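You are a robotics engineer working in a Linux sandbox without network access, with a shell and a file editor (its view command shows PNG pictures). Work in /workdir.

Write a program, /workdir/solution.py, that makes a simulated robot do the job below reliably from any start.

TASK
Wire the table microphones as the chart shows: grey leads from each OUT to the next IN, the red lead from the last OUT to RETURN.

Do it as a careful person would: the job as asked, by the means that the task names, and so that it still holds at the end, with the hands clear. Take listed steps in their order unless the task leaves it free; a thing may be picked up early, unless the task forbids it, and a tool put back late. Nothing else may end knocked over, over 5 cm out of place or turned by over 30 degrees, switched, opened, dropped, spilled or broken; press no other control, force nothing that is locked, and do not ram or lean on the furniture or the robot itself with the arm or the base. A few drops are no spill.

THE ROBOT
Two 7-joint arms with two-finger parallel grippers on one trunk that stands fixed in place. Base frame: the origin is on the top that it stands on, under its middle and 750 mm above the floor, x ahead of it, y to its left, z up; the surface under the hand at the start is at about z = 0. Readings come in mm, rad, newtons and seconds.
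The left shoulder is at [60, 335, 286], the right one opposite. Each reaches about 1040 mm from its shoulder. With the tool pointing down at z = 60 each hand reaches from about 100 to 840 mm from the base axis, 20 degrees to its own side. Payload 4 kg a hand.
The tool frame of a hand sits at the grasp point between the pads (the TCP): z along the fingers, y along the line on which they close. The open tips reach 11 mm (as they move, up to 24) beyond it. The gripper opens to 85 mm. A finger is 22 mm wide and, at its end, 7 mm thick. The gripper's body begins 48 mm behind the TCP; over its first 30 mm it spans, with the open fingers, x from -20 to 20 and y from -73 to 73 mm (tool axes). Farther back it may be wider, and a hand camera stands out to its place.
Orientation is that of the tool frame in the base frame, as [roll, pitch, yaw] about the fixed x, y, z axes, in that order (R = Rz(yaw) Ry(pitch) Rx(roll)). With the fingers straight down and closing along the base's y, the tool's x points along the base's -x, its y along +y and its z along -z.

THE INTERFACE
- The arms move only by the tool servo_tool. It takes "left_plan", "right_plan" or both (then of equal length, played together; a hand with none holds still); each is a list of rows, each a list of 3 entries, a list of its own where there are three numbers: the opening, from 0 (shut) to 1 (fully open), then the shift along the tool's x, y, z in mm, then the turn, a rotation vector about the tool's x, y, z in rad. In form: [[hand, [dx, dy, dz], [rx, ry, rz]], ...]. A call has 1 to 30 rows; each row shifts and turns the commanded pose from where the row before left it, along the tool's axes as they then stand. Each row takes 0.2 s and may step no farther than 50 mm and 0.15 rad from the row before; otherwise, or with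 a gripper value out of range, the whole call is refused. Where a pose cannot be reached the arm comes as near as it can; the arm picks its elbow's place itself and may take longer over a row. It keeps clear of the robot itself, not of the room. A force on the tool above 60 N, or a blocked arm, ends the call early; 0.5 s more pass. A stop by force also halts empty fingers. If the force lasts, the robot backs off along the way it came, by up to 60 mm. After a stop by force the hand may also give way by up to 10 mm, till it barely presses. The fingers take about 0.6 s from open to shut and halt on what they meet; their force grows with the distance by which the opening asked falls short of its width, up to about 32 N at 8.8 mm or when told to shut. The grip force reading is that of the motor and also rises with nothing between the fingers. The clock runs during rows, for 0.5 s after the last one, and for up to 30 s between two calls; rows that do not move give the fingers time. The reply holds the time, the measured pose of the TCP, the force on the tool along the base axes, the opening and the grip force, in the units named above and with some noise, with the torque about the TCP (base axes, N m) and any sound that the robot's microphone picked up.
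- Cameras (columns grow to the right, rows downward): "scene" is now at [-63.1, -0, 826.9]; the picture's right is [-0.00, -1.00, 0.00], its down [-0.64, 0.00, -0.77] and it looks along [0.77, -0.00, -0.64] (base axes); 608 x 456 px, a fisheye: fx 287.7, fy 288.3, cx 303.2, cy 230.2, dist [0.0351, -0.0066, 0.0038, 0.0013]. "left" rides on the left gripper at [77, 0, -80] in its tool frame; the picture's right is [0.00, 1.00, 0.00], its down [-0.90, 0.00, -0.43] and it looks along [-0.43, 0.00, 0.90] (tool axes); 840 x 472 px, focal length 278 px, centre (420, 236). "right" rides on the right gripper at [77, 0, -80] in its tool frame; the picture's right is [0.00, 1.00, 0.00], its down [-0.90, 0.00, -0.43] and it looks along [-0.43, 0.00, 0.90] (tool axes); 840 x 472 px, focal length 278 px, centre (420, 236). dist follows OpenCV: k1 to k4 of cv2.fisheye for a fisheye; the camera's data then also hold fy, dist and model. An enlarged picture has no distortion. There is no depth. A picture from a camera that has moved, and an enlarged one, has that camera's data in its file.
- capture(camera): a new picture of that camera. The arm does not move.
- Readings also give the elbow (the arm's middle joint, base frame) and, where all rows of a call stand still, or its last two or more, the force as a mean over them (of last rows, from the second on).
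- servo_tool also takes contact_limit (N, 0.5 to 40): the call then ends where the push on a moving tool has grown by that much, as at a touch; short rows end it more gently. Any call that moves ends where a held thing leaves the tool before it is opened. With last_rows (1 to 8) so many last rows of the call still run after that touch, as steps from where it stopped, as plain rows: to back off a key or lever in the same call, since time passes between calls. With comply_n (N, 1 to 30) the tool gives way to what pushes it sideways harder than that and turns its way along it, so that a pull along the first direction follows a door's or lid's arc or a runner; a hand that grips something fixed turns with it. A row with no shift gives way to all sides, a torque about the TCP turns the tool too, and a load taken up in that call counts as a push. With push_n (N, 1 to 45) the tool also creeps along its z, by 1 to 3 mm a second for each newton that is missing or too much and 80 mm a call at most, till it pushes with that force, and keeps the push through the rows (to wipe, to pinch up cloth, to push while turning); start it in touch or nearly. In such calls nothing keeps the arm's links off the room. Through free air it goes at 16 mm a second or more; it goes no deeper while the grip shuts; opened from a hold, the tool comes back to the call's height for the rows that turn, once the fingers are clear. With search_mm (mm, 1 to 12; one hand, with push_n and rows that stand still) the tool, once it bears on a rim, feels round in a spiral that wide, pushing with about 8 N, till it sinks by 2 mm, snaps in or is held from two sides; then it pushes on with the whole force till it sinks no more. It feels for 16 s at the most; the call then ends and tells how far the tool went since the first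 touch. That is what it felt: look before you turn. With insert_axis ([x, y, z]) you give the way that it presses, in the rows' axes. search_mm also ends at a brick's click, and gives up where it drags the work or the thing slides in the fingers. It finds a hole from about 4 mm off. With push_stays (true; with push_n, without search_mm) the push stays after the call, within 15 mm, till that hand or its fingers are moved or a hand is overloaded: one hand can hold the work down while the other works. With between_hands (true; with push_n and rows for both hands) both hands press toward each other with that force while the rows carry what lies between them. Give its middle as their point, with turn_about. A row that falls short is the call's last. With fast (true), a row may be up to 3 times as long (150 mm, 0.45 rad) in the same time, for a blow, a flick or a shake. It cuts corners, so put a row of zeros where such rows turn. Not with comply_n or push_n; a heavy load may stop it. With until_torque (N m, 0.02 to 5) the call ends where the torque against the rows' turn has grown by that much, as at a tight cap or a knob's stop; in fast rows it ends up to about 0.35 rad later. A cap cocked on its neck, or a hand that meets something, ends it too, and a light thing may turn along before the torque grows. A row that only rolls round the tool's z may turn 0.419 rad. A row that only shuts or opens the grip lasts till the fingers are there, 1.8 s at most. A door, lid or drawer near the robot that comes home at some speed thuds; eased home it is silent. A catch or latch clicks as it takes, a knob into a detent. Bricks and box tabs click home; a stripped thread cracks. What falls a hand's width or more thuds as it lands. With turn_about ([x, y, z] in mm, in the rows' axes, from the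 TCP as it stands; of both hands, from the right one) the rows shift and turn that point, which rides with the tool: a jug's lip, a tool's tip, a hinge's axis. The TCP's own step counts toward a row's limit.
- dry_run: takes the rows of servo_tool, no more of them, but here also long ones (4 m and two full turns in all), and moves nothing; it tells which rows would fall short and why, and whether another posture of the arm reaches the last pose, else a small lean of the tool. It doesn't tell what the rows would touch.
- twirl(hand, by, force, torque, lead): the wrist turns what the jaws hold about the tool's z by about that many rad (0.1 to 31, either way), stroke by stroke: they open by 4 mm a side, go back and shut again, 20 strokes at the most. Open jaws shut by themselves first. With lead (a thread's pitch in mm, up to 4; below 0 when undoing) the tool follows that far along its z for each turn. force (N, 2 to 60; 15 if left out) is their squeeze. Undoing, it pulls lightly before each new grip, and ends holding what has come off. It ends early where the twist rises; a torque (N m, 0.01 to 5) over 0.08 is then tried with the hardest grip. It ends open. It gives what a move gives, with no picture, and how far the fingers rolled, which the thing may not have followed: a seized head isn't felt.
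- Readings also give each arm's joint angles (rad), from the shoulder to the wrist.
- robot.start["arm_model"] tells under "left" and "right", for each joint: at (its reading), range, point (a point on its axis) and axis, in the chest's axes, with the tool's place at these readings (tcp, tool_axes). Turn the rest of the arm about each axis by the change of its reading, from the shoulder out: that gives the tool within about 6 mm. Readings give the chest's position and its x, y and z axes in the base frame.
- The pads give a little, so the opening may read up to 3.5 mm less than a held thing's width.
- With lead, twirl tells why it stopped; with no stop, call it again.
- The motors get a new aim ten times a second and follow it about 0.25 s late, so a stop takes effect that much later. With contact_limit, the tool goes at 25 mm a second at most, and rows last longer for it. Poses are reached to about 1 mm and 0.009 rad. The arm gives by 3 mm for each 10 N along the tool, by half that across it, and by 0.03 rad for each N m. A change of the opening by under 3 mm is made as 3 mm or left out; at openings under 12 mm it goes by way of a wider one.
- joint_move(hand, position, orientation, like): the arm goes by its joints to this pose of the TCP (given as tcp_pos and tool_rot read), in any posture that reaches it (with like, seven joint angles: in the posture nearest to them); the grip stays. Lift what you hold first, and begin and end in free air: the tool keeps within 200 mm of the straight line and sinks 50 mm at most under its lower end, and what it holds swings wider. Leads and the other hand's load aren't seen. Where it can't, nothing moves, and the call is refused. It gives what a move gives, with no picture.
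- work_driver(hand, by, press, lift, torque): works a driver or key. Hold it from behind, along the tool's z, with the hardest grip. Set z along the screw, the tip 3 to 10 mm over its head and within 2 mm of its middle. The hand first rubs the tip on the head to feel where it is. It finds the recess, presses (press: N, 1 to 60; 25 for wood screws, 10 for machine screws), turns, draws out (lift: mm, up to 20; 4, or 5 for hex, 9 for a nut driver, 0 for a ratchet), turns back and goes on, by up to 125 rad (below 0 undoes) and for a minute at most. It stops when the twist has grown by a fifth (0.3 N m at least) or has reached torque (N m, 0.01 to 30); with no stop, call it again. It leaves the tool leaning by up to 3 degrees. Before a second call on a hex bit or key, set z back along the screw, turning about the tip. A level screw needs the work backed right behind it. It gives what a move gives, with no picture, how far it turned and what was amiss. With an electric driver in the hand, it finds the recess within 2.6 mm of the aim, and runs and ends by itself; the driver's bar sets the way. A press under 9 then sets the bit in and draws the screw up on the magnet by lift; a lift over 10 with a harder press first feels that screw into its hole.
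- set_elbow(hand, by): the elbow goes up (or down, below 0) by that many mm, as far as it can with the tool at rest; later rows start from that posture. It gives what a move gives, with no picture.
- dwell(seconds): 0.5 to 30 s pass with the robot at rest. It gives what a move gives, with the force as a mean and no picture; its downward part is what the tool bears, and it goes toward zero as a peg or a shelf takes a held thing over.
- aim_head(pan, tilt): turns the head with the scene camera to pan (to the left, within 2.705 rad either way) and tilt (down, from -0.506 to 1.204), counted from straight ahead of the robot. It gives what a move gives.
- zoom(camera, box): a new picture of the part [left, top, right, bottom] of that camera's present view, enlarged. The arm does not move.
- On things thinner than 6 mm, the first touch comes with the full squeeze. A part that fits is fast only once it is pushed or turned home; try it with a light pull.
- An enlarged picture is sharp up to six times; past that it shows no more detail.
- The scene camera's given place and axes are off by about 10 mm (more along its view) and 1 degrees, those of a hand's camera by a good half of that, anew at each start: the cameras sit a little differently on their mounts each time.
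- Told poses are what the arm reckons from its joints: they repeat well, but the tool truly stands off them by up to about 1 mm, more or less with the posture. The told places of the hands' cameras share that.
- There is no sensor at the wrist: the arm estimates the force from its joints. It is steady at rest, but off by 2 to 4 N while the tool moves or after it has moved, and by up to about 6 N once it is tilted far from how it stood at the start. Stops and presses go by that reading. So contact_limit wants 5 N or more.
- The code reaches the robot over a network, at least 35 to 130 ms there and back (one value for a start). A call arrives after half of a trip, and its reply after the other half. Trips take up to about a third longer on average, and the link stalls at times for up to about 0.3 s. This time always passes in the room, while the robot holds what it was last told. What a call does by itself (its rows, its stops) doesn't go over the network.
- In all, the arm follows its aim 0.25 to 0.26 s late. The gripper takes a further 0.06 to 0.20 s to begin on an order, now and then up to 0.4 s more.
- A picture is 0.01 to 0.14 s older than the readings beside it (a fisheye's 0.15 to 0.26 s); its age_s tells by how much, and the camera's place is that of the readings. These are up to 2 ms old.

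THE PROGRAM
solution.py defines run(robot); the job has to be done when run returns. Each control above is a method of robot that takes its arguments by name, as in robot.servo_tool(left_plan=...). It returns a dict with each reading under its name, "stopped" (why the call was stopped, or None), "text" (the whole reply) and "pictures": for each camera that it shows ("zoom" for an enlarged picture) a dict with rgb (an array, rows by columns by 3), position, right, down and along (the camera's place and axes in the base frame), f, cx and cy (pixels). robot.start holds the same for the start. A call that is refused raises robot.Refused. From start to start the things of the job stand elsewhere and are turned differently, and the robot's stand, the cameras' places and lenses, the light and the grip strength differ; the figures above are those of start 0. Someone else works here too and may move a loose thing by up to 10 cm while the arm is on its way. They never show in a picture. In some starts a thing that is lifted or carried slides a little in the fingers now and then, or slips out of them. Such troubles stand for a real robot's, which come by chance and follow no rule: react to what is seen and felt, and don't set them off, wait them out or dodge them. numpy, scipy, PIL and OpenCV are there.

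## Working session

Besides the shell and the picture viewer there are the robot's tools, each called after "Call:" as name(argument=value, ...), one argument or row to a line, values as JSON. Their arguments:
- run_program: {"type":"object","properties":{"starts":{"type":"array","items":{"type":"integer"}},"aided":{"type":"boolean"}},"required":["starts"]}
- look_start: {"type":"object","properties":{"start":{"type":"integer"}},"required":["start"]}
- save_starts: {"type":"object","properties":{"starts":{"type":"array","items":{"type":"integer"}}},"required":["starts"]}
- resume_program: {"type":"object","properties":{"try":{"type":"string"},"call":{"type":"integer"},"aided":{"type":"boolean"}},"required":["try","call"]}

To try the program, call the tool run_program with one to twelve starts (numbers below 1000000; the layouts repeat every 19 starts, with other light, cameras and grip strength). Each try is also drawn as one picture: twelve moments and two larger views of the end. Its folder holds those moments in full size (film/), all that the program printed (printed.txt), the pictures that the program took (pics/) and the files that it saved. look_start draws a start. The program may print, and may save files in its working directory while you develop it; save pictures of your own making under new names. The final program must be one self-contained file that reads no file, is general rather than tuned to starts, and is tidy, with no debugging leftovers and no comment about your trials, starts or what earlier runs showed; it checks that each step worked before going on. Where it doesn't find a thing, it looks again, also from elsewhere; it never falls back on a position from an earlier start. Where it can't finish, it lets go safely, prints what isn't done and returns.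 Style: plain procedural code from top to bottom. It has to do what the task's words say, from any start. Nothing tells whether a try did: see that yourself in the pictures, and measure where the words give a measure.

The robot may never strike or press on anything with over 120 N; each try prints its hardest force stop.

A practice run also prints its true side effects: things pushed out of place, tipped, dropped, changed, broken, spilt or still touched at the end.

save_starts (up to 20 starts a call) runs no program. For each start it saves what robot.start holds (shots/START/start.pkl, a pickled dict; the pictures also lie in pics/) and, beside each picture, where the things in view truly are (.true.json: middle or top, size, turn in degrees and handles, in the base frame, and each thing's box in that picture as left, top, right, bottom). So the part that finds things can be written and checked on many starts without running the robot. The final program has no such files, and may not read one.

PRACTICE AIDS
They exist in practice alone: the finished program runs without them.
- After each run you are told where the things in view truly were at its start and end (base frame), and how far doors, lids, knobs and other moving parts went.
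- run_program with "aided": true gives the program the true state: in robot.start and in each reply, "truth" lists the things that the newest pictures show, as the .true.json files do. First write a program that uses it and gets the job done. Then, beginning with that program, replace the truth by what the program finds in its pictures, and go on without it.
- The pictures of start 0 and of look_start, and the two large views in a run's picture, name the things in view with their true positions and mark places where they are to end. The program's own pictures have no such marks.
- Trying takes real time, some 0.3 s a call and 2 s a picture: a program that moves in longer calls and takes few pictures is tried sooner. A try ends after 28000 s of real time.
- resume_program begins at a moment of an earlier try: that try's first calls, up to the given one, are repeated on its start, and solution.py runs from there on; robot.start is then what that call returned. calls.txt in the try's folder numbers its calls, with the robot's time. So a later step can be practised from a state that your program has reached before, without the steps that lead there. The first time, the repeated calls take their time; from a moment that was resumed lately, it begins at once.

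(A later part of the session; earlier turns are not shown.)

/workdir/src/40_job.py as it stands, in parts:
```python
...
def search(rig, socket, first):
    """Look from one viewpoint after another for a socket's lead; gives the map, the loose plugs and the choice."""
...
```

```bash
cd /workdir; cat > dev/ps2.py <<'EOF'
import sys,re,numpy as np
for run in sys.argv[1:]:
    L=open(f'/workdir/runs/{run}/log.txt').read().split('\n'); print('==',run)
    for i,l in enumerate(L):
        m=re.search(r'< fit_box \[(.*)\]',l)
        if m: h=float(m.group(1).split()[2])
        if '> push_home' in l:
            j=next(k for k in range(i,len(L)) if '< push_home' in L[k] or 'snap' in L[k-1])
            rows=[x for x in L[i+1:j] if ' #' in x]
            vec=lambda x,k='':np.array([float(v) for v in re.search(k+r'\[([^\]]*)\]',x).group(1).split()])
            R=np.array([[np.cos(h),np.sin(h),0],[-np.sin(h),np.cos(h),0],[0,0,1]])
            k=next(n for n,x in enumerate(rows) if 'contact_limit' in x or 'search' in x); p0=vec(rows[k-1]); t=[]
            for x in rows[k:]:
                if 'contact_limit' in x or 'search' in x:
                    d=R@(vec(x)-p0); F=R@vec(x,'F '); st=re.search(r'\] (?:stopped.*?: )?([a-z][^\]]*?)(  |$| the \w+ tool went)',x.split(' q ')[1])
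                    t.append('%s%.0f,%.1f,%.1f F%.0f%s%s'%('S' if 'search' in x else 'P' if '=30' in x else 'p',*d,F[0],' snap' if 'snap' in x else '',' <'+st.group(1)[:40]+'>' if st and 'snap' not in st.group(1) and 'LIMIT' not in x else ''))
            print(' '.join(l.split()[2:]).replace('MIC ','').replace('CONTROL','C').replace('left','L').replace('right','R'),'|',' | '.join(t),'X' if 'MISS' in L[j] else '')
EOF
python dev/ps2.py 040_start112 040_start74 040_start68 040_start111 | cut -c1-250; grep -n "60 N\|force on the tool" runs/040_start74/log.txt | grep -v LIMIT | cut -c1-300
```

```text
== 040_start112
L (3,IN) 0.25 1.79 | S12,0.4,0.6 F0 <it sank and bears again, or is held from> | p17,1.1,0.3 F3 | P26,1.1,0.8 F-18 X
L (3,IN) 0.25 2.89 | S16,2.5,3.5 F-8 | p21,-1.2,2.3 F-2 snap 
R (2,OUT) 0.1 2.12 | S18,-2.9,0.7 F-1 <it sank and bears again, or is held from> | p18,-3.0,0.9 F-2 | P32,-6.8,-0.2 F-23 snap 
L (2,IN) 0.25 1.39 | S16,1.1,1.4 F-7 | p24,-0.4,1.1 F8 X
L (2,IN) 0.25 1.99 | S14,1.2,0.4 F-2 <it sank and bears again, or is held from> | p20,1.6,0.6 F-2 snap 
R (1,OUT) 0.25 2.79 | S15,0.5,0.9 F-2 <it sank and bears again, or is held from> | p15,0.6,1.2 F-3 | p13,0.6,-1.8 F-2 | p14,0.8,1.0 F-2 | p12,0.8,-1.8 F-2 | P15,1.0,1.0 F-2 | P18,0.9,2.9 F-28 
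L (1,IN) 0.25 2.49 | S20,4.8,0.7 F0 snap 
R (C,OUT) 0.25 1.79 | S15,0.1,0.6 F-2 <it sank and bears again, or is held from> | p15,0.2,0.8 F-2 | p13,0.3,-1.7 F-3 | p14,0.4,1.1 F-4 | p13,0.4,-1.7 F-2 | P24,-0.4,0.6 F-28 snap 
R (3,OUT) 0 5.1 | S13,0.6,1.3 F-2 <it sank and bears again, or is held from> | p13,0.6,1.4 F-3 | p14,0.2,-1.4 F3 | p12,0.4,-2.3 F-2 | p16,0.1,-0.5 F-5 snap 
L (C,RETURN) 0 2.6 | S18,4.0,1.7 F-1 <it sank and bears again, or is held from> | p18,4.1,1.5 F0 | P19,4.3,1.7 F0 X
L (C,RETURN) 0 2 | S13,1.1,0.5 F0 <it sank and bears again, or is held from> | p14,1.4,0.9 F-2 | p17,1.8,-1.9 F-1 snap 
== 040_start74
L (3,IN) 0.25 1.79 | S16,1.8,1.2 F0 <it sank and bears again, or is held from> | p21,2.2,1.4 F4 <the force on the tool passed its limit a> | P32,1.0,1.9 F-8 X
L (3,IN) 0.25 1.99 | S14,0.2,0.5 F-2 <it sank and bears again, or is held from> | p15,-0.6,0.8 F-1 | p14,-1.6,-2.1 F-1 | p12,-1.1,-4.0 F-2 | p18,-0.8,-1.7 F0 snap 
R (2,OUT) 0.1 1.82 | S18,-1.4,1.5 F0 <it sank and bears again, or is held from> | p22,-1.9,1.1 F-1 snap 
L (2,IN) 0.25 2.09 | S15,0.9,0.6 F-0 <it sank and bears again, or is held from> | p16,0.5,0.8 F-1 | p15,-1.4,-1.7 F-1 | P22,-2.1,-1.4 F3 snap 
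R (1,OUT) 0.25 1.69 | S19,-1.3,0.7 F0 <it sank and bears again, or is held from> | p23,-1.3,0.7 F-2 snap 
L (1,IN) 0.25 2.49 | S15,2.8,1.6 F-10 <stops so far: 1, the hardest at 60 N> | p19,2.5,1.4 F-3 snap 
R (C,OUT) 0.25 1.99 | S15,-0.3,1.1 F0 <it sank and bears again, or is held from> | p15,-0.2,1.4 F-1 | p17,0.0,-1.6 F-2 snap 
R (3,OUT) 0.1 2.22 | S15,0.3,0.8 F-2 <it sank and bears again, or is held from> | p19,0.3,0.8 F-1 snap 
L (C,RETURN) 0 2 | S16,3.7,0.8 F-3 <it sank and bears again, or is held from> | p16,3.9,1.0 F-3 | p19,3.9,-0.9 F-2 snap 
== 040_start68
R (C,OUT) 0.25 1.99 | S14,1.0,0.7 F0 <it sank and bears again, or is held from> | p15,1.0,0.8 F0 | p13,0.6,-2.0 F0 | p15,0.9,0.8 F-1 | p13,0.8,-1.9 F-1 | P22,1.0,-0.5 F-29 snap 
L (1,IN) 0.25 1.69 | S18,4.7,0.4 F0 <it sank and bears again, or is held from> | p20,4.7,0.7 F-1 snap 
R (1,OUT) 0.25 1.49 | S17,-0.9,-0.1 F-1 <it sank and bears again, or is held from> | p22,-1.2,0.0 F-1 snap 
L (2,IN) 0.25 1.89 | S18,0.1,2.0 F-5 | p23,-6.5,2.3 F0 snap 
R (2,OUT) 0.25 1.69 | S21,-4.9,3.3 F-1 <it sank and bears again, or is held from> | p28,-6.7,3.1 F1 snap 
L (3,IN) 0.25 2.29 | S16,-0.8,2.5 F-6 | p22,-4.5,1.9 F1 snap 
R (3,OUT) 0.1 2.22 | S14,0.1,-0.1 F-2 <it sank and bears again, or is held from> | p19,-0.0,-0.5 F-1 snap 
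L (C,RETURN) 0.1 2.12 | S15,0.0,0.2 F2 <it sank and bears again, or is held from> | p20,0.3,-0.4 F1 snap 
== 040_start111
L (3,IN) 0.25 2.19 | S14,-0.2,-0.1 F-1 <it sank and bears again, or is held from> | p19,-0.1,0.1 F-2 snap 
L (2,OUT) 0.25 2.29 | S17,0.1,1.7 F-1 <it sank and bears again, or is held from> | p17,-0.2,1.8 F-1 | P25,-3.6,0.9 F7 X
L (2,OUT) 0.25 1.89 | S16,0.3,1.5 F-2 <it sank and bears again, or is held from> | p20,0.3,1.7 F-1 snap 
L (2,IN) 0.25 2.59 | S14,0.2,0.9 F0 <it sank and bears again, or is held from> | p18,0.1,0.9 F-2 snap 
L (1,OUT) 0.25 2.59 | S16,-1.1,0.3 F-9 | p21,-1.0,0.5 F-2 snap 
L (1,IN) 0.25 2.99 | S18,0.8,0.4 F-1 <it sank and bears again, or is held from> | p20,1.0,0.9 F-3 snap 
L (C,OUT) 0.25 2.49 | S16,1.0,1.0 F-3 <it sank and bears again, or is held from> | p21,1.2,1.0 F-1 snap 
L (3,OUT) 0.25 2.39 | S15,0.5,1.4 F-1 <it sank and bears again, or is held from> | p15,0.3,1.6 F-1 | p18,0.3,-1.1 F-1 snap 
L (C,RETURN) 0.55 2.34 | S15,0.2,0.7 F-7 | p20,0.5,1.2 F0 snap 
114:    #45 L 18 contact_limit=20 [369.2 -268 51.5] F [4 0 -3] w [14.8] el [261 14 479] q [1.02 1.62] stopped in row 13 (right hand): the force on the tool passed its limit at 60 N (the readings are from after the stop)  stops so far: 1, the hardest at 60 N
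116:    #46 L 15 contact_limit=30 [380.6 -268.6 52] F [-8 4 -0] w [14.8] el [268 15 472] q [1 1.67]   stops so far: 1, the hardest at 60 N
121:  #47 L 9 [338.4 -270.8 49.2] F [2 -1 -1] w [14.8] el [235 5 489] q [1.09 1.5]   stops so far: 1, the hardest at 60 N
122:  #48 L 10 [274.4 -231.9 38.7] F [1 0 0] w [14.8] el [206 11 518] q [1.16 1.21]   stops so far: 1, the hardest at 60 N
123:  #49 L 3 contact_limit=6 [274.3 -232.4 27.1] F [0 -0 0] w [14.8] el [204 5 512] q [1.17 1.18]   stops so far: 1, the hardest at 60 N
124:  #50 L 2 [274.3 -232.4 27.2] F [0 -0 0] w [26.7] el [204 5 512] q [1.17 1.18]   stops so far: 1, the hardest at 60 N
125:  #51 L 4 [264.1 -234.9 82.1] F [0 0 -2] w [26.7] el [195 21 538] q [1.18 1.22]   stops so far: 1, the hardest at 60 N
126:  #52 R 3 [409.3 -361.3 121.2] F [0 -1 -1] w [0] el [189 -373 684] q [-0.28 -0.07]   stops so far: 1, the hardest at 60 N
132:  #54 R 9 [430.6 -260.1 439.7] F [1 1 1] w [0] el [127 -330 701] q [0.08 -0.08]   stops so far: 1, the hardest at 60 N
136:  #56 L 9 [236.4 -136.6 332.8] F [1 -0 -1] w [85.3] el [176 176 660] q [0.96 1.62]   stops so far: 1, the hardest at 60 N
141:  #59 L 11 [432.4 257.6 439.9] F [0 0 -2] w [85.3] el [130 329 701] q [0.09 1.62]   stops so far: 1, the hardest at 60 N
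168:  #64 L 18 [344.7 -301.2 79] F [-0 0 -2] w [85.3] el [230 -3 479] q [1.12 1.67]   stops so far: 1, the hardest at 60 N
173:  #66 R 16 [501.6 -254.6 114.8] F [-0 0 -0] w [0] el [295 -368 633] q [-0.14 1.84]   stops so far: 1, the hardest at 60 N
176:    #68 R 5 push_n=36 push_stays=True [502.8 -254 89.4] F [-10 -1 36] w [0] el [311 -365 622] q [-0.12 1.81]   stops so far: 1, the hardest at 60 N
181:  #70 L 6 [274.2 -234.6 86.9] F [0 -2 -1] w [25.5] el [197 25 541] q [1.17 1.29]   stops so far: 1, the hardest at 60 N
188:    #72 L 2 [273.2 -232.5 45] F [0 -0 -0] w [25.5] el [200 12 523] q [1.17 1.23]   stops so far: 1, the hardest at 60 N
189:    #73 L 5 contact_limit=8 [272.9 -233 26.6] F [-0 -1 0] w [25.5] el [199 3 512] q [1.18 1.21]   stops so far: 1, the hardest at 60 N
190:    #74 L 2 [272.8 -233 27] F [-0 -1 0] w [15.1] el [199 3 512] q [1.18 1.21]   stops so far: 1, the hardest at 60 N
192:  #75 L 14 [350.3 -266.6 49.8] F [0 -0 -1] w [15.1] el [244 14 495] q [1.06 1.6]   stops so far: 1, the hardest at 60 N
194:    #76 L 5 [364.3 -267.5 49.9] F [0 -1 -1] w [15.1] el [251 14 488] q [1.04 1.64]   stops so far: 1, the hardest at 60 N
195:    #77 L 2 [363.6 -267.1 51.1] F [1 -1 -1] w [15.1] el [249 14 489] q [1.05 1.63]   stops so far: 1, the hardest at 60 N
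196:    #78 L 2 [363.7 -267.1 50.9] F [1 -1 -1] w [15.1] el [249 14 489] q [1.05 1.63]   stops so far: 1, the hardest at 60 N
197:    #79 L 5 push_n=10 search_mm=3 [377.8 -267.3 51.4] F [-2 0 -1] w [15.1] el [259 13 478] q [1.03 1.69] stopped in row 5 (left hand): it sank and bears again, or is held from two sides  the left tool went since the first touch: [5.6, -0.3, 0.6] stops so far: 1, the hardest at 60 N
200:    #81 L 2 [375.8 -267.6 48.5] F [-3 -0 -2] w [15.1] el [241 7 486] q [1.07 1.6]   stops so far: 1, the hardest at 60 N
203:    #83 L 2 [375.4 -268.6 46.7] F [-2 -2 -1] w [14.8] el [223 0 491] q [1.13 1.52]   stops so far: 1, the hardest at 60 N
206:    #85 L 2 [376.4 -268.9 49] F [-4 -3 -1] w [14.8] el [240 7 486] q [1.08 1.6]   stops so far: 1, the hardest at 60 N
210:  #87 L 2 [382.1 -268.4 49.7] F [-2 0 0] w [26.7] el [243 7 484] q [1.07 1.62]   stops so far: 1, the hardest at 60 N
211:  #88 L 4 [368.7 -267.3 103.1] F [-0 0 -2] w [26.7] el [232 19 511] q [1.08 1.64]   stops so far: 1, the hardest at 60 N
212:  #89 R 3 [501.9 -254.3 103.1] F [-1 1 0] w [0] el [303 -368 627] q [-0.13 1.82]   stops so far: 1, the hardest at 60 N
218:  #91 R 11 [429.6 -261.2 440.3] F [-3 0 0] w [0] el [131 -352 700] q [-0.22 1.75]   stops so far: 1, the hardest at 60 N
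222:  #93 L 8 [242.6 -228.1 332.6] F [-1 1 -0] w [85.3] el [177 82 605] q [1.15 1.65]   stops so far: 1, the hardest at 60 N
227:  #96 L 12 [429.6 261.3 436.5] F [-1 -1 -1] w [85.3] el [127 329 701] q [0.09 1.65]   stops so far: 1, the hardest at 60 N
251:  #100 R 12 [345.6 -149 79.4] F [0 1 1] w [85.3] el [253 -295 658] q [0.21 1.85]   stops so far: 1, the hardest at 60 N
256:  #102 L 19 [456.2 -108.3 113.4] F [-0 -0 -0] w [0] el [266 137 598] q [0.77 -0.55]   stops so far: 1, the hardest at 60 N
259:    #104 L 5 push_n=36 push_stays=True [457.2 -109.5 90.6] F [-8 16 34] w [0] el [278 133 587] q [0.75 -0.52]   stops so far: 1, the hardest at 60 N
264:  #106 R 10 [278 -150.1 85.9] F [-0 -2 0] w [25.5] el [248 -337 663] q [0 2.46]   stops so far: 1, the hardest at 60 N
271:    #108 R 2 [272.8 -150.7 43.5] F [1 0 -1] w [25.5] el [267 -278 648] q [0.28 2.14]   stops so far: 1, the hardest at 60 N
272:    #109 R 5 contact_limit=8 [274.2 -150.6 25.5] F [2 0 -0] w [25.5] el [267 -240 641] q [0.43 1.82]   stops so far: 1, the hardest at 60 N
273:    #110 R 2 [274.4 -150.7 25.8] F [2 1 2] w [15.1] el [269 -243 641] q [0.42 1.91]   stops so far: 1, the hardest at 60 N
275:  #111 R 18 [352.9 -179.6 49.7] F [0 0 -0] w [15.1] el [269 -286 649] q [0.23 1.84]   stops so far: 1, the hardest at 60 N
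277:    #112 R 5 [365.8 -180.8 49] F [-2 0 0] w [15.1] el [276 -291 645] q [0.21 1.87]   stops so far: 1, the hardest at 60 N
278:    #113 R 5 push_n=10 search_mm=3 [383.4 -182.2 50.5] F [0 1 0] w [15.1] el [295 -314 635] q [0.09 1.99] stopped in row 5 (right hand): it sank and bears again, or is held from two sides  the right tool went since the first touch: [6.9, -1.7, 1.1] stops so far: 1, the hardest at 60 N
282:  #115 R 2 [388.1 -181.8 50.4] F [0 0 -2] w [26.7] el [297 -318 633] q [0.08 2.01]   stops so far: 1, the hardest at 60 N
283:  #116 R 4 [378.1 -183.5 105.5] F [0 2 -0] w [26.7] el [253 -344 660] q [-0.04 2.14]   stops so far: 1, the hardest at 60 N
284:  #117 L 3 [457 -113.2 100.9] F [1 1 -0] w [0] el [274 135 591] q [0.76 -0.53]   stops so far: 1, the hardest at 60 N
290:  #119 R 8 [431.4 -258.8 439.6] F [-0 -0 1] w [26.7] el [139 -362 698] q [-0.3 2.02]   stops so far: 1, the hardest at 60 N
294:  #121 L 30 [240.4 -65.4 333.6] F [2 3 -0] w [85.3] el [157 242 686] q [0.79 1.67]   stops so far: 1, the hardest at 60 N
295:  #122 L 1 [240.4 -65.4 333.4] F [2 2 -0] w [85.3] el [157 242 686] q [0.79 1.67]   stops so far: 1, the hardest at 60 N
300:  #125 L 10 [431.4 259 438.8] F [0 0 -0] w [85.3] el [128 332 701] q [0.06 1.66]   stops so far: 1, the hardest at 60 N
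326:  #129 L 16 [340.6 -145.9 79] F [-1 0 -1] w [85.3] el [243 92 581] q [0.94 1.48]   stops so far: 1, the hardest at 60 N
331:  #131 R 10 [498.8 -92.1 115.3] F [0 2 -1] w [0] el [334 -292 603] q [0.16 1.5]   stops so far: 1, the hardest at 60 N
334:    #133 R 5 push_n=36 push_stays=True [500 -92.7 89.3] F [-10 -6 36] w [0] el [346 -287 592] q [0.17 1.48]   stops so far: 1, the hardest at 60 N
339:  #135 L 6 [326.4 -74 86.6] F [-1 -1 -2] w [25.5] el [221 117 611] q [0.95 1.16]   stops so far: 1, the hardest at 60 N
346:    #137 L 2 [323.7 -71.5 44.5] F [1 0 1] w [25.5] el [226 90 589] q [0.99 1.04]   stops so far: 1, the hardest at 60 N
347:    #138 L 5 contact_limit=8 [323.6 -72.3 26.8] F [0 0 1] w [25.5] el [228 79 579] q [1 1.01]   stops so far: 1, the hardest at 60 N
348:    #139 L 2 [323.7 -72.4 27.1] F [0 0 1] w [15.1] el [228 79 579] q [1 1.01]   stops so far: 1, the hardest at 60 N
350:  #140 L 13 [351.3 -118.4 50.4] F [1 -1 1] w [15.1] el [251 95 578] q [0.91 1.4]   stops so far: 1, the hardest at 60 N
352:    #141 L 5 [365.3 -119.2 50.6] F [0 0 -0] w [15.1] el [261 99 574] q [0.87 1.45]   stops so far: 1, the hardest at 60 N
353:    #142 L 2 [365.3 -118.2 50.9] F [0 -0 -1] w [15.1] el [261 99 575] q [0.87 1.45]   stops so far: 1, the hardest at 60 N
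354:    #143 L 2 [365 -118.8 50.6] F [0 -0 -0] w [15.1] el [261 97 573] q [0.88 1.44]   stops so far: 1, the hardest at 60 N
355:    #144 L 5 push_n=10 search_mm=3 [380.2 -117.4 51.2] F [-0 -1 -2] w [14.8] el [276 104 567] q [0.83 1.52] stopped in row 5 (left hand): it sank and bears again, or is held from two sides  the left tool went since the first touch: [5.2, 0.0, 0.7] stops so far: 1, the hardest at 60 N
358:    #146 L 2 [378.4 -117.9 48.4] F [-2 2 -1] w [14.8] el [253 90 572] q [0.91 1.4]   stops so far: 1, the hardest at 60 N
364:  #149 L 2 [385.4 -121 49.5] F [0 0 -1] w [26.7] el [264 93 568] q [0.88 1.45]   stops so far: 1, the hardest at 60 N
365:  #150 L 4 [376.5 -119.9 104.2] F [1 1 -2] w [26.7] el [250 118 595] q [0.86 1.51]   stops so far: 1, the hardest at 60 N
366:  #151 R 3 [500 -92.6 101.3] F [-0 -0 0] w [0] el [340 -292 597] q [0.16 1.49]   stops so far: 1, the hardest at 60 N
372:  #153 R 11 [430.9 -259.6 440.9] F [-0 1 0] w [0] el [133 -352 700] q [-0.22 1.41]   stops so far: 1, the hardest at 60 N
376:  #155 L 9 [240.6 -68.3 332.9] F [1 1 -2] w [85.3] el [159 239 685] q [0.79 1.66]   stops so far: 1, the hardest at 60 N
381:  #158 L 11 [430 259.9 439.8] F [0 -2 -0] w [85.3] el [127 332 701] q [0.06 1.65]   stops so far: 1, the hardest at 60 N
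407:  #162 R 15 [340.6 24.3 80.4] F [1 1 1] w [85.3] el [274 -181 616] q [0.63 1.25]   stops so far: 1, the hardest at 60 N
412:  #164 L 27 [467.1 46.1 116.5] F [0 1 0] w [0] el [262 208 634] q [0.56 -1.4]   stops so far: 1, the hardest at 60 N
415:    #166 L 5 push_n=36 push_stays=True [468.3 45.4 92.8] F [-13 14 35] w [0] el [275 202 624] q [0.56 -1.36]   stops so far: 1, the hardest at 60 N
420:  #168 R 10 [298.1 1.9 87.3] F [1 -1 0] w [25.5] el [291 -254 629] q [0.35 1.98]   stops so far: 1, the hardest at 60 N
427:    #170 R 2 [293.3 3.7 43.9] F [2 1 0] w [25.5] el [296 -208 612] q [0.5 1.66]   stops so far: 1, the hardest at 60 N
428:    #171 R 5 contact_limit=8 [295.7 4.8 27.3] F [2 1 -0] w [25.5] el [302 -193 602] q [0.54 1.53]   stops so far: 1, the hardest at 60 N
429:    #172 R 2 [295.8 4.8 27.6] F [2 1 -0] w [25.5] el [302 -193 602] q [0.54 1.53]   stops so far: 1, the hardest at 60 N
430:    #173 R 2 [294.9 3.9 27.7] F [1 0 -0] w [25.5] el [299 -191 603] q [0.55 1.52]   stops so far: 1, the hardest at 60 N
431:    #174 R 2 [294.7 3.8 26.7] F [2 -0 -0] w [15.1] el [300 -190 602] q [0.55 1.51]   stops so far: 1, the hardest at 60 N
433:  #175 R 17 [344.7 -6.8 50.7] F [1 1 1] w [15.1] el [279 -180 612] q [0.62 1.17]   stops so far: 1, the hardest at 60 N
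435:    #176 R 5 [359.1 -7.6 49.4] F [-0 -0 0] w [15.1] el [286 -183 609] q [0.6 1.2]   stops so far: 1, the hardest at 60 N
436:    #177 R 2 [359.2 -7.9 50.7] F [1 -0 1] w [15.1] el [285 -184 610] q [0.6 1.2]   stops so far: 1, the hardest at 60 N
437:    #178 R 2 [357.9 -7.2 49.8] F [-0 0 2] w [15.1] el [285 -182 609] q [0.61 1.21]   stops so far: 1, the hardest at 60 N
438:    #179 R 2 [358 -7.4 50] F [-0 0 2] w [15.1] el [285 -182 609] q [0.6 1.21]   stops so far: 1, the hardest at 60 N
439:    #180 R 5 push_n=10 search_mm=3 [376.5 -9.3 50.7] F [-0 0 -0] w [14.8] el [305 -200 602] q [0.51 1.34] stopped in row 5 (right hand): it sank and bears again, or is held from two sides  the right tool went since the first touch: [6.5, -1.8, 1.2] stops so far: 1, the hardest at 60 N
443:  #182 R 2 [380.9 -9.4 50.8] F [-2 1 2] w [26.7] el [307 -202 601] q [0.5 1.36]   stops so far: 1, the hardest at 60 N
444:  #183 R 4 [371.4 -9.2 105.9] F [-1 -0 -2] w [26.7] el [285 -231 627] q [0.44 1.48]   stops so far: 1, the hardest at 60 N
445:  #184 L 3 [467.9 39.9 108.2] F [-2 -1 1] w [0] el [264 203 631] q [0.58 -1.4]   stops so far: 1, the hardest at 60 N
451:  #186 L 9 [432.2 260.8 440] F [2 -0 -0] w [0] el [123 301 701] q [0.51 -1.3]   stops so far: 1, the hardest at 60 N
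455:  #188 R 9 [235 112.3 332.3] F [0 -1 2] w [85.3] el [207 -203 659] q [0.75 1.56]   stops so far: 1, the hardest at 60 N
460:  #191 R 12 [429 -259 441.5] F [2 -0 -1] w [85.3] el [130 -348 700] q [-0.17 1.49]   stops so far: 1, the hardest at 60 N
486:  #195 L 30 [347 46.7 112.8] F [-1 -1 -1] w [85.3] el [208 205 659] q [0.73 1.35]   stops so far: 1, the hardest at 60 N
487:  #196 L 6 [338.8 26.2 80.7] F [-0 -1 1] w [85.3] el [218 187 649] q [0.76 1.48]   stops so far: 1, the hardest at 60 N
492:  #198 R 12 [497.7 61.3 116.5] F [-1 1 0] w [0] el [343 -130 524] q [0.63 0.52]   stops so far: 1, the hardest at 60 N
495:    #200 R 5 push_n=36 push_stays=True [497 62.2 90.8] F [-9 -4 36] w [0] el [347 -127 517] q [0.63 0.51]   stops so far: 1, the hardest at 60 N
500:  #202 L 5 [319.5 100.4 86.8] F [-2 -0 -0] w [26.1] el [195 234 672] q [0.65 1.55]   stops so far: 1, the hardest at 60 N
507:    #204 L 2 [314.8 101.5 44.6] F [-0 0 1] w [26.1] el [184 161 651] q [0.96 1.19]   stops so far: 1, the hardest at 60 N
508:    #205 L 5 contact_limit=8 [315.2 100.4 27.4] F [-0 0 -1] w [26.1] el [142 94 625] q [1.26 1.23]   stops so far: 1, the hardest at 60 N
509:    #206 L 2 [314.9 100.6 27.4] F [-1 -0 -2] w [26.1] el [143 95 625] q [1.26 1.23]   stops so far: 1, the hardest at 60 N
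510:    #207 L 2 [314.7 101 27.5] F [-1 1 -2] w [15.1] el [141 95 625] q [1.26 1.24]   stops so far: 1, the hardest at 60 N
512:  #208 L 12 [349.1 56.4 50.4] F [-1 0 -0] w [15.1] el [233 178 638] q [0.74 1.35]   stops so far: 1, the hardest at 60 N
514:    #209 L 5 [362 55.2 51.2] F [-1 1 -1] w [15.1] el [242 183 636] q [0.7 1.4]   stops so far: 1, the hardest at 60 N
515:    #210 L 5 push_n=10 search_mm=3 [377.4 57.8 52.8] F [-10 -0 -2] w [15.1] el [266 202 630] q [0.58 1.53]   the left tool went since the first touch: [6.9, 1.2, 1.8] stops so far: 1, the hardest at 60 N
519:  #212 L 2 [381.2 57.5 52.5] F [-2 -0 -1] w [26.7] el [269 203 628] q [0.57 1.54]   stops so far: 1, the hardest at 60 N
520:  #213 L 4 [371.7 57.6 111.2] F [-0 -0 -0] w [26.7] el [237 241 657] q [0.5 1.66]   stops so far: 1, the hardest at 60 N
521:  #214 R 3 [497.1 58.3 96.8] F [-1 1 1] w [0] el [346 -127 519] q [0.63 0.52]   stops so far: 1, the hardest at 60 N
527:  #216 L 14 [429.4 261.1 439.6] F [-1 -2 -0] w [26.7] el [130 342 701] q [-0.08 1.62]   stops so far: 1, the hardest at 60 N
531:  #218 R 18 [236.4 113.5 332.2] F [1 0 2] w [85.3] el [209 -200 657] q [0.75 1.54]   stops so far: 1, the hardest at 60 N
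536:  #221 R 12 [430.5 -260.6 439] F [0 1 -0] w [85.3] el [133 -352 700] q [-0.21 1.47]   stops so far: 1, the hardest at 60 N
564:  #225 R 17 [326.9 216.9 78.9] F [1 0 -1] w [85.3] el [277 -62 528] q [0.91 1.4]   stops so far: 1, the hardest at 60 N
569:  #227 L 16 [448.3 186.4 115.3] F [0 -1 1] w [0] el [293 271 631] q [0.27 -0.33]   stops so far: 1, the hardest at 60 N
572:    #229 L 5 push_n=36 push_stays=True [447.6 186.5 91.9] F [-4 2 37] w [0] el [302 268 625] q [0.27 -0.32]   stops so far: 1, the hardest at 60 N
577:  #231 R 6 [337.7 177 87.1] F [1 2 0] w [25.5] el [300 -114 555] q [0.75 1.66]   stops so far: 1, the hardest at 60 N
584:    #233 R 2 [333.6 175.4 44.1] F [0 0 -0] w [25.5] el [311 -103 536] q [0.76 1.67]   stops so far: 1, the hardest at 60 N
585:    #234 R 5 contact_limit=8 [333.4 174.5 26.8] F [0 -1 -0] w [25.5] el [310 -95 529] q [0.78 1.63]   stops so far: 1, the hardest at 60 N
586:    #235 R 2 [333.5 174.5 27] F [0 -1 0] w [15.1] el [310 -95 529] q [0.78 1.63]   stops so far: 1, the hardest at 60 N
588:  #236 R 13 [336.4 178.5 50.4] F [-1 -1 -0] w [15.1] el [287 -79 536] q [0.86 1.35]   stops so far: 1, the hardest at 60 N
590:    #237 R 5 [349.8 177.7 51.1] F [-2 -1 1] w [15.1] el [292 -80 533] q [0.84 1.38]   stops so far: 1, the hardest at 60 N
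591:    #238 R 2 [350 178.8 50.5] F [-2 -0 2] w [15.1] el [292 -79 532] q [0.84 1.38]   stops so far: 1, the hardest at 60 N
592:    #239 R 5 push_n=10 search_mm=3 [364.8 179.1 51.6] F [-0 1 2] w [14.8] el [307 -88 526] q [0.79 1.47] stopped in row 5 (right hand): it sank and bears again, or is held from two sides  the right tool went since the first touch: [5.6, -0.1, 1.2] stops so far: 1, the hardest at 60 N
595:    #241 R 2 [362.5 179.1 48.9] F [-4 1 -3] w [14.8] el [287 -76 533] q [0.86 1.36]   stops so far: 1, the hardest at 60 N
599:  #243 R 2 [366.2 179.2 49.1] F [-1 1 1] w [26.7] el [288 -77 534] q [0.86 1.36]   stops so far: 1, the hardest at 60 N
600:  #244 R 4 [356.9 178.9 104.1] F [0 1 -0] w [26.7] el [277 -95 559] q [0.85 1.43]   stops so far: 1, the hardest at 60 N
601:  #245 L 3 [444.7 186 106] F [0 0 2] w [0] el [295 270 629] q [0.27 -0.32]   stops so far: 1, the hardest at 60 N
607:  #247 R 15 [433.5 -258.3 442.2] F [-1 1 1] w [26.7] el [137 -346 699] q [-0.13 1.36]   stops so far: 1, the hardest at 60 N
611:  #249 L 25 [245.3 -246.1 332.5] F [-2 0 0] w [85.3] el [199 60 578] q [1.12 1.59]   stops so far: 1, the hardest at 60 N
616:  #252 L 13 [432.3 259.2 439.2] F [0 -2 -1] w [85.3] el [134 348 700] q [-0.16 1.53]   stops so far: 1, the hardest at 60 N
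666:    #266 R 14 [284.9 -390.6 86] F [1 1 -1] w [26.7] el [194 -426 673] q [-0.59 2.9]   stops so far: 1, the hardest at 60 N
673:      #268 R 2 [281.9 -386.2 44.6] F [2 0 1] w [26.7] el [240 -450 647] q [-0.56 2.69]   stops so far: 1, the hardest at 60 N
674:      #269 R 5 contact_limit=8 [281.5 -386.5 26.3] F [-1 1 0] w [26.7] el [263 -448 635] q [-0.5 2.63]   stops so far: 1, the hardest at 60 N
675:      #270 R 2 [281.6 -386.5 26.6] F [-1 1 1] w [15.1] el [262 -448 635] q [-0.5 2.64]   stops so far: 1, the hardest at 60 N
677:    #271 R 16 [331.2 -310 36.7] F [1 -0 1] w [15.1] el [291 -410 628] q [-0.31 2.5]   stops so far: 1, the hardest at 60 N
678:    #272 R 3 contact_limit=6 [332.6 -311 26.6] F [-0 -0 0] w [15.1] el [302 -409 621] q [-0.29 2.48]   stops so far: 1, the hardest at 60 N
680:  #273 R 2 [332.5 -311.1 26.6] F [0 -0 0] w [26.7] el [300 -407 622] q [-0.29 2.48]   stops so far: 1, the hardest at 60 N
681:  #274 R 4 [322.4 -310.1 81.7] F [-0 2 1] w [26.7] el [243 -412 656] q [-0.39 2.61]   stops so far: 1, the hardest at 60 N
687:  #276 R 9 [429.7 -259.6 439.4] F [-0 -0 0] w [26.7] el [137 -362 698] q [-0.31 2.03]   stops so far: 1, the hardest at 60 N
691:  #278 L 15 [244.6 -247.3 331.7] F [-0 -1 -0] w [85.3] el [198 59 576] q [1.12 1.59]   stops so far: 1, the hardest at 60 N
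696:  #281 L 13 [430.8 260 438.8] F [-0 -0 -1] w [85.3] el [133 349 700] q [-0.17 1.52]   stops so far: 1, the hardest at 60 N
724:  #285 R 30 [369.2 -290 175.6] F [1 0 1] w [85.3] el [138 -337 699] q [-0.02 -1.72]   stops so far: 1, the hardest at 60 N
725:  #286 R 14 [346.7 -302.3 79.2] F [-0 2 0] w [85.3] el [201 -280 679] q [0.38 -2.89]   stops so far: 1, the hardest at 60 N
730:  #288 L 16 [455.5 -249.5 116] F [1 -2 0] w [0] el [269 2 447] q [1.02 -0.89]   stops so far: 1, the hardest at 60 N
733:    #290 L 5 push_n=36 push_stays=True [456.6 -249.1 90.9] F [-8 12 34] w [0] el [269 1 444] q [1.02 -0.87]   stops so far: 1, the hardest at 60 N
738:  #292 R 6 [332.2 -317.4 86.1] F [1 -0 1] w [25.5] el [189 -314 686] q [0.17 -2.44]   stops so far: 1, the hardest at 60 N
745:    #294 R 2 [327.7 -314.7 43.8] F [1 1 0] w [25.5] el [249 -332 662] q [0.02 -2.34]   stops so far: 1, the hardest at 60 N
746:    #295 R 5 contact_limit=8 [329.2 -314.5 25.9] F [2 -1 1] w [25.5] el [276 -346 646] q [-0.05 -2.33]   stops so far: 1, the hardest at 60 N
747:    #296 R 2 [329.2 -314.5 26.2] F [2 -1 1] w [15.1] el [276 -346 647] q [-0.05 -2.33]   stops so far: 1, the hardest at 60 N
749:  #297 R 12 [353 -335 50.1] F [0 1 0] w [15.1] el [247 -312 662] q [0.13 -2.51]   stops so far: 1, the hardest at 60 N
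751:    #298 R 5 [366 -335.2 48.8] F [0 2 1] w [15.1] el [254 -304 658] q [0.16 -2.53]   stops so far: 1, the hardest at 60 N
752:    #299 R 2 [366.3 -335 50.3] F [1 1 0] w [15.1] el [252 -303 659] q [0.17 -2.54]   stops so far: 1, the hardest at 60 N
753:    #300 R 2 [366.2 -335.1 49.4] F [2 1 0] w [15.1] el [253 -304 659] q [0.16 -2.53]   stops so far: 1, the hardest at 60 N
754:    #301 R 5 push_n=10 search_mm=3 [381 -335.1 50.2] F [-2 -2 -1] w [15.1] el [260 -288 654] q [0.23 -2.57] stopped in row 5 (right hand): it sank and bears again, or is held from two sides  the right tool went since the first touch: [4.9, 0.0, 0.7] stops so far: 1, the hardest at 60 N
758:  #303 R 2 [386.5 -335.6 50.1] F [-0 -1 2] w [26.7] el [263 -286 652] q [0.24 -2.57]   stops so far: 1, the hardest at 60 N
759:  #304 R 4 [374.6 -334.8 105.5] F [2 0 2] w [26.7] el [197 -277 680] q [0.41 -2.72]   stops so far: 1, the hardest at 60 N
760:  #305 L 3 [456.4 -249.8 95.6] F [0 -0 0] w [0] el [269 2 445] q [1.02 -0.87]   stops so far: 1, the hardest at 60 N
766:  #307 L 15 [433 258.5 440.4] F [-1 -1 0] w [0] el [127 296 700] q [0.55 -0.77]   stops so far: 1, the hardest at 60 N
770:  #309 R 30 [284.7 -29 253.2] F [-0 -0 2] w [85.3] el [172 -253 684] q [0.64 -0.09]   stops so far: 1, the hardest at 60 N
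771:  #310 R 18 [235.5 133.7 331.7] F [-1 0 0] w [85.3] el [212 -181 649] q [0.81 1.54]   stops so far: 1, the hardest at 60 N
776:  #313 R 12 [429.5 -260.9 441.9] F [-2 0 -0] w [85.3] el [130 -348 700] q [-0.16 1.48]   stops so far: 1, the hardest at 60 N
800:  #317 L 30 [333.2 218.4 78.2] F [1 -0 0] w [85.3] el [218 283 673] q [0.32 2.65]   stops so far: 1, the hardest at 60 N
805:  #319 R 20 [469.7 256.7 115] F [2 -1 1] w [0] el [316 -27 426] q [0.88 -1.6]   stops so far: 1, the hardest at 60 N
808:    #321 R 5 push_n=36 push_stays=True [472.5 256.5 90.9] F [-5 -16 32] w [0] el [315 -27 429] q [0.88 -1.59]   stops so far: 1, the hardest at 60 N
813:  #323 L 4 [312.8 244.8 85.2] F [2 0 -1] w [26.1] el [200 302 682] q [0.24 2.72]   stops so far: 1, the hardest at 60 N
820:    #325 L 2 [311.2 242.9 42.6] F [-0 -2 3] w [26.1] el [253 289 657] q [0.24 2.67]   stops so far: 1, the hardest at 60 N
821:    #326 L 5 contact_limit=8 [311.1 243.6 24.7] F [0 -0 1] w [26.1] el [272 274 645] q [0.28 2.64]   stops so far: 1, the hardest at 60 N
822:    #327 L 2 [311.2 243.5 25] F [0 -0 1] w [15.1] el [272 274 645] q [0.28 2.64]   stops so far: 1, the hardest at 60 N
824:  #328 L 11 [339.5 257.2 48.4] F [1 -1 1] w [15.1] el [258 308 657] q [0.14 2.63]   stops so far: 1, the hardest at 60 N
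826:    #329 L 5 [352.2 258 48.4] F [0 -1 -1] w [15.1] el [263 311 654] q [0.12 2.65]   stops so far: 1, the hardest at 60 N
827:    #330 L 5 push_n=10 search_mm=3 [368.1 262.3 49.2] F [-3 -2 -4] w [14.8] el [275 331 648] q [0.02 2.69] stopped in row 5 (left hand): it sank and bears again, or is held from two sides  the left tool went since the first touch: [5.7, 3.1, 0.8] stops so far: 1, the hardest at 60 N
830:    #332 L 2 [365.7 262.4 46.9] F [-3 -2 -2] w [14.8] el [264 317 654] q [0.09 2.62]   stops so far: 1, the hardest at 60 N
834:  #334 L 2 [371.3 262.7 47.8] F [-1 -2 1] w [26.7] el [269 324 651] q [0.06 2.64]   stops so far: 1, the hardest at 60 N
835:  #335 L 4 [361.3 262.4 102.4] F [-0 -1 1] w [26.7] el [207 340 680] q [-0.03 2.69]   stops so far: 1, the hardest at 60 N
836:  #336 R 3 [468.4 260.3 95.3] F [2 0 -1] w [0] el [315 -26 425] q [0.88 -1.59]   stops so far: 1, the hardest at 60 N
840:#338 L 12 [429.3 260.4 440.1] F [1 -2 -2] w [26.7] el [128 341 701] q [-0.08 2.1]   stops so far: 1, the hardest at 60 N
844:#340 R 30 [242.2 104.8 309.9] F [0 -0 1] w [85.3] el [196 -175 653] q [0.88 0.94]   stops so far: 1, the hardest at 60 N
845:#341 R 7 [235.9 114.5 332.9] F [1 -0 1] w [85.3] el [203 -200 659] q [0.78 1.57]   stops so far: 1, the hardest at 60 N
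850:#344 R 12 [429.9 -259 440.8] F [1 0 1] w [85.3] el [131 -346 700] q [-0.14 1.51]   stops so far: 1, the hardest at 60 N
866:#346 L 14 [243.7 -231.1 332.8] F [0 -0 -0] w [84.7] el [193 78 596] q [1.11 1.61]   stops so far: 1, the hardest at 60 N
871:#349 L 12 [429.5 260 438.7] F [1 1 0] w [84.7] el [127 337 701] q [-0.02 1.58]   stops so far: 1, the hardest at 60 N
```

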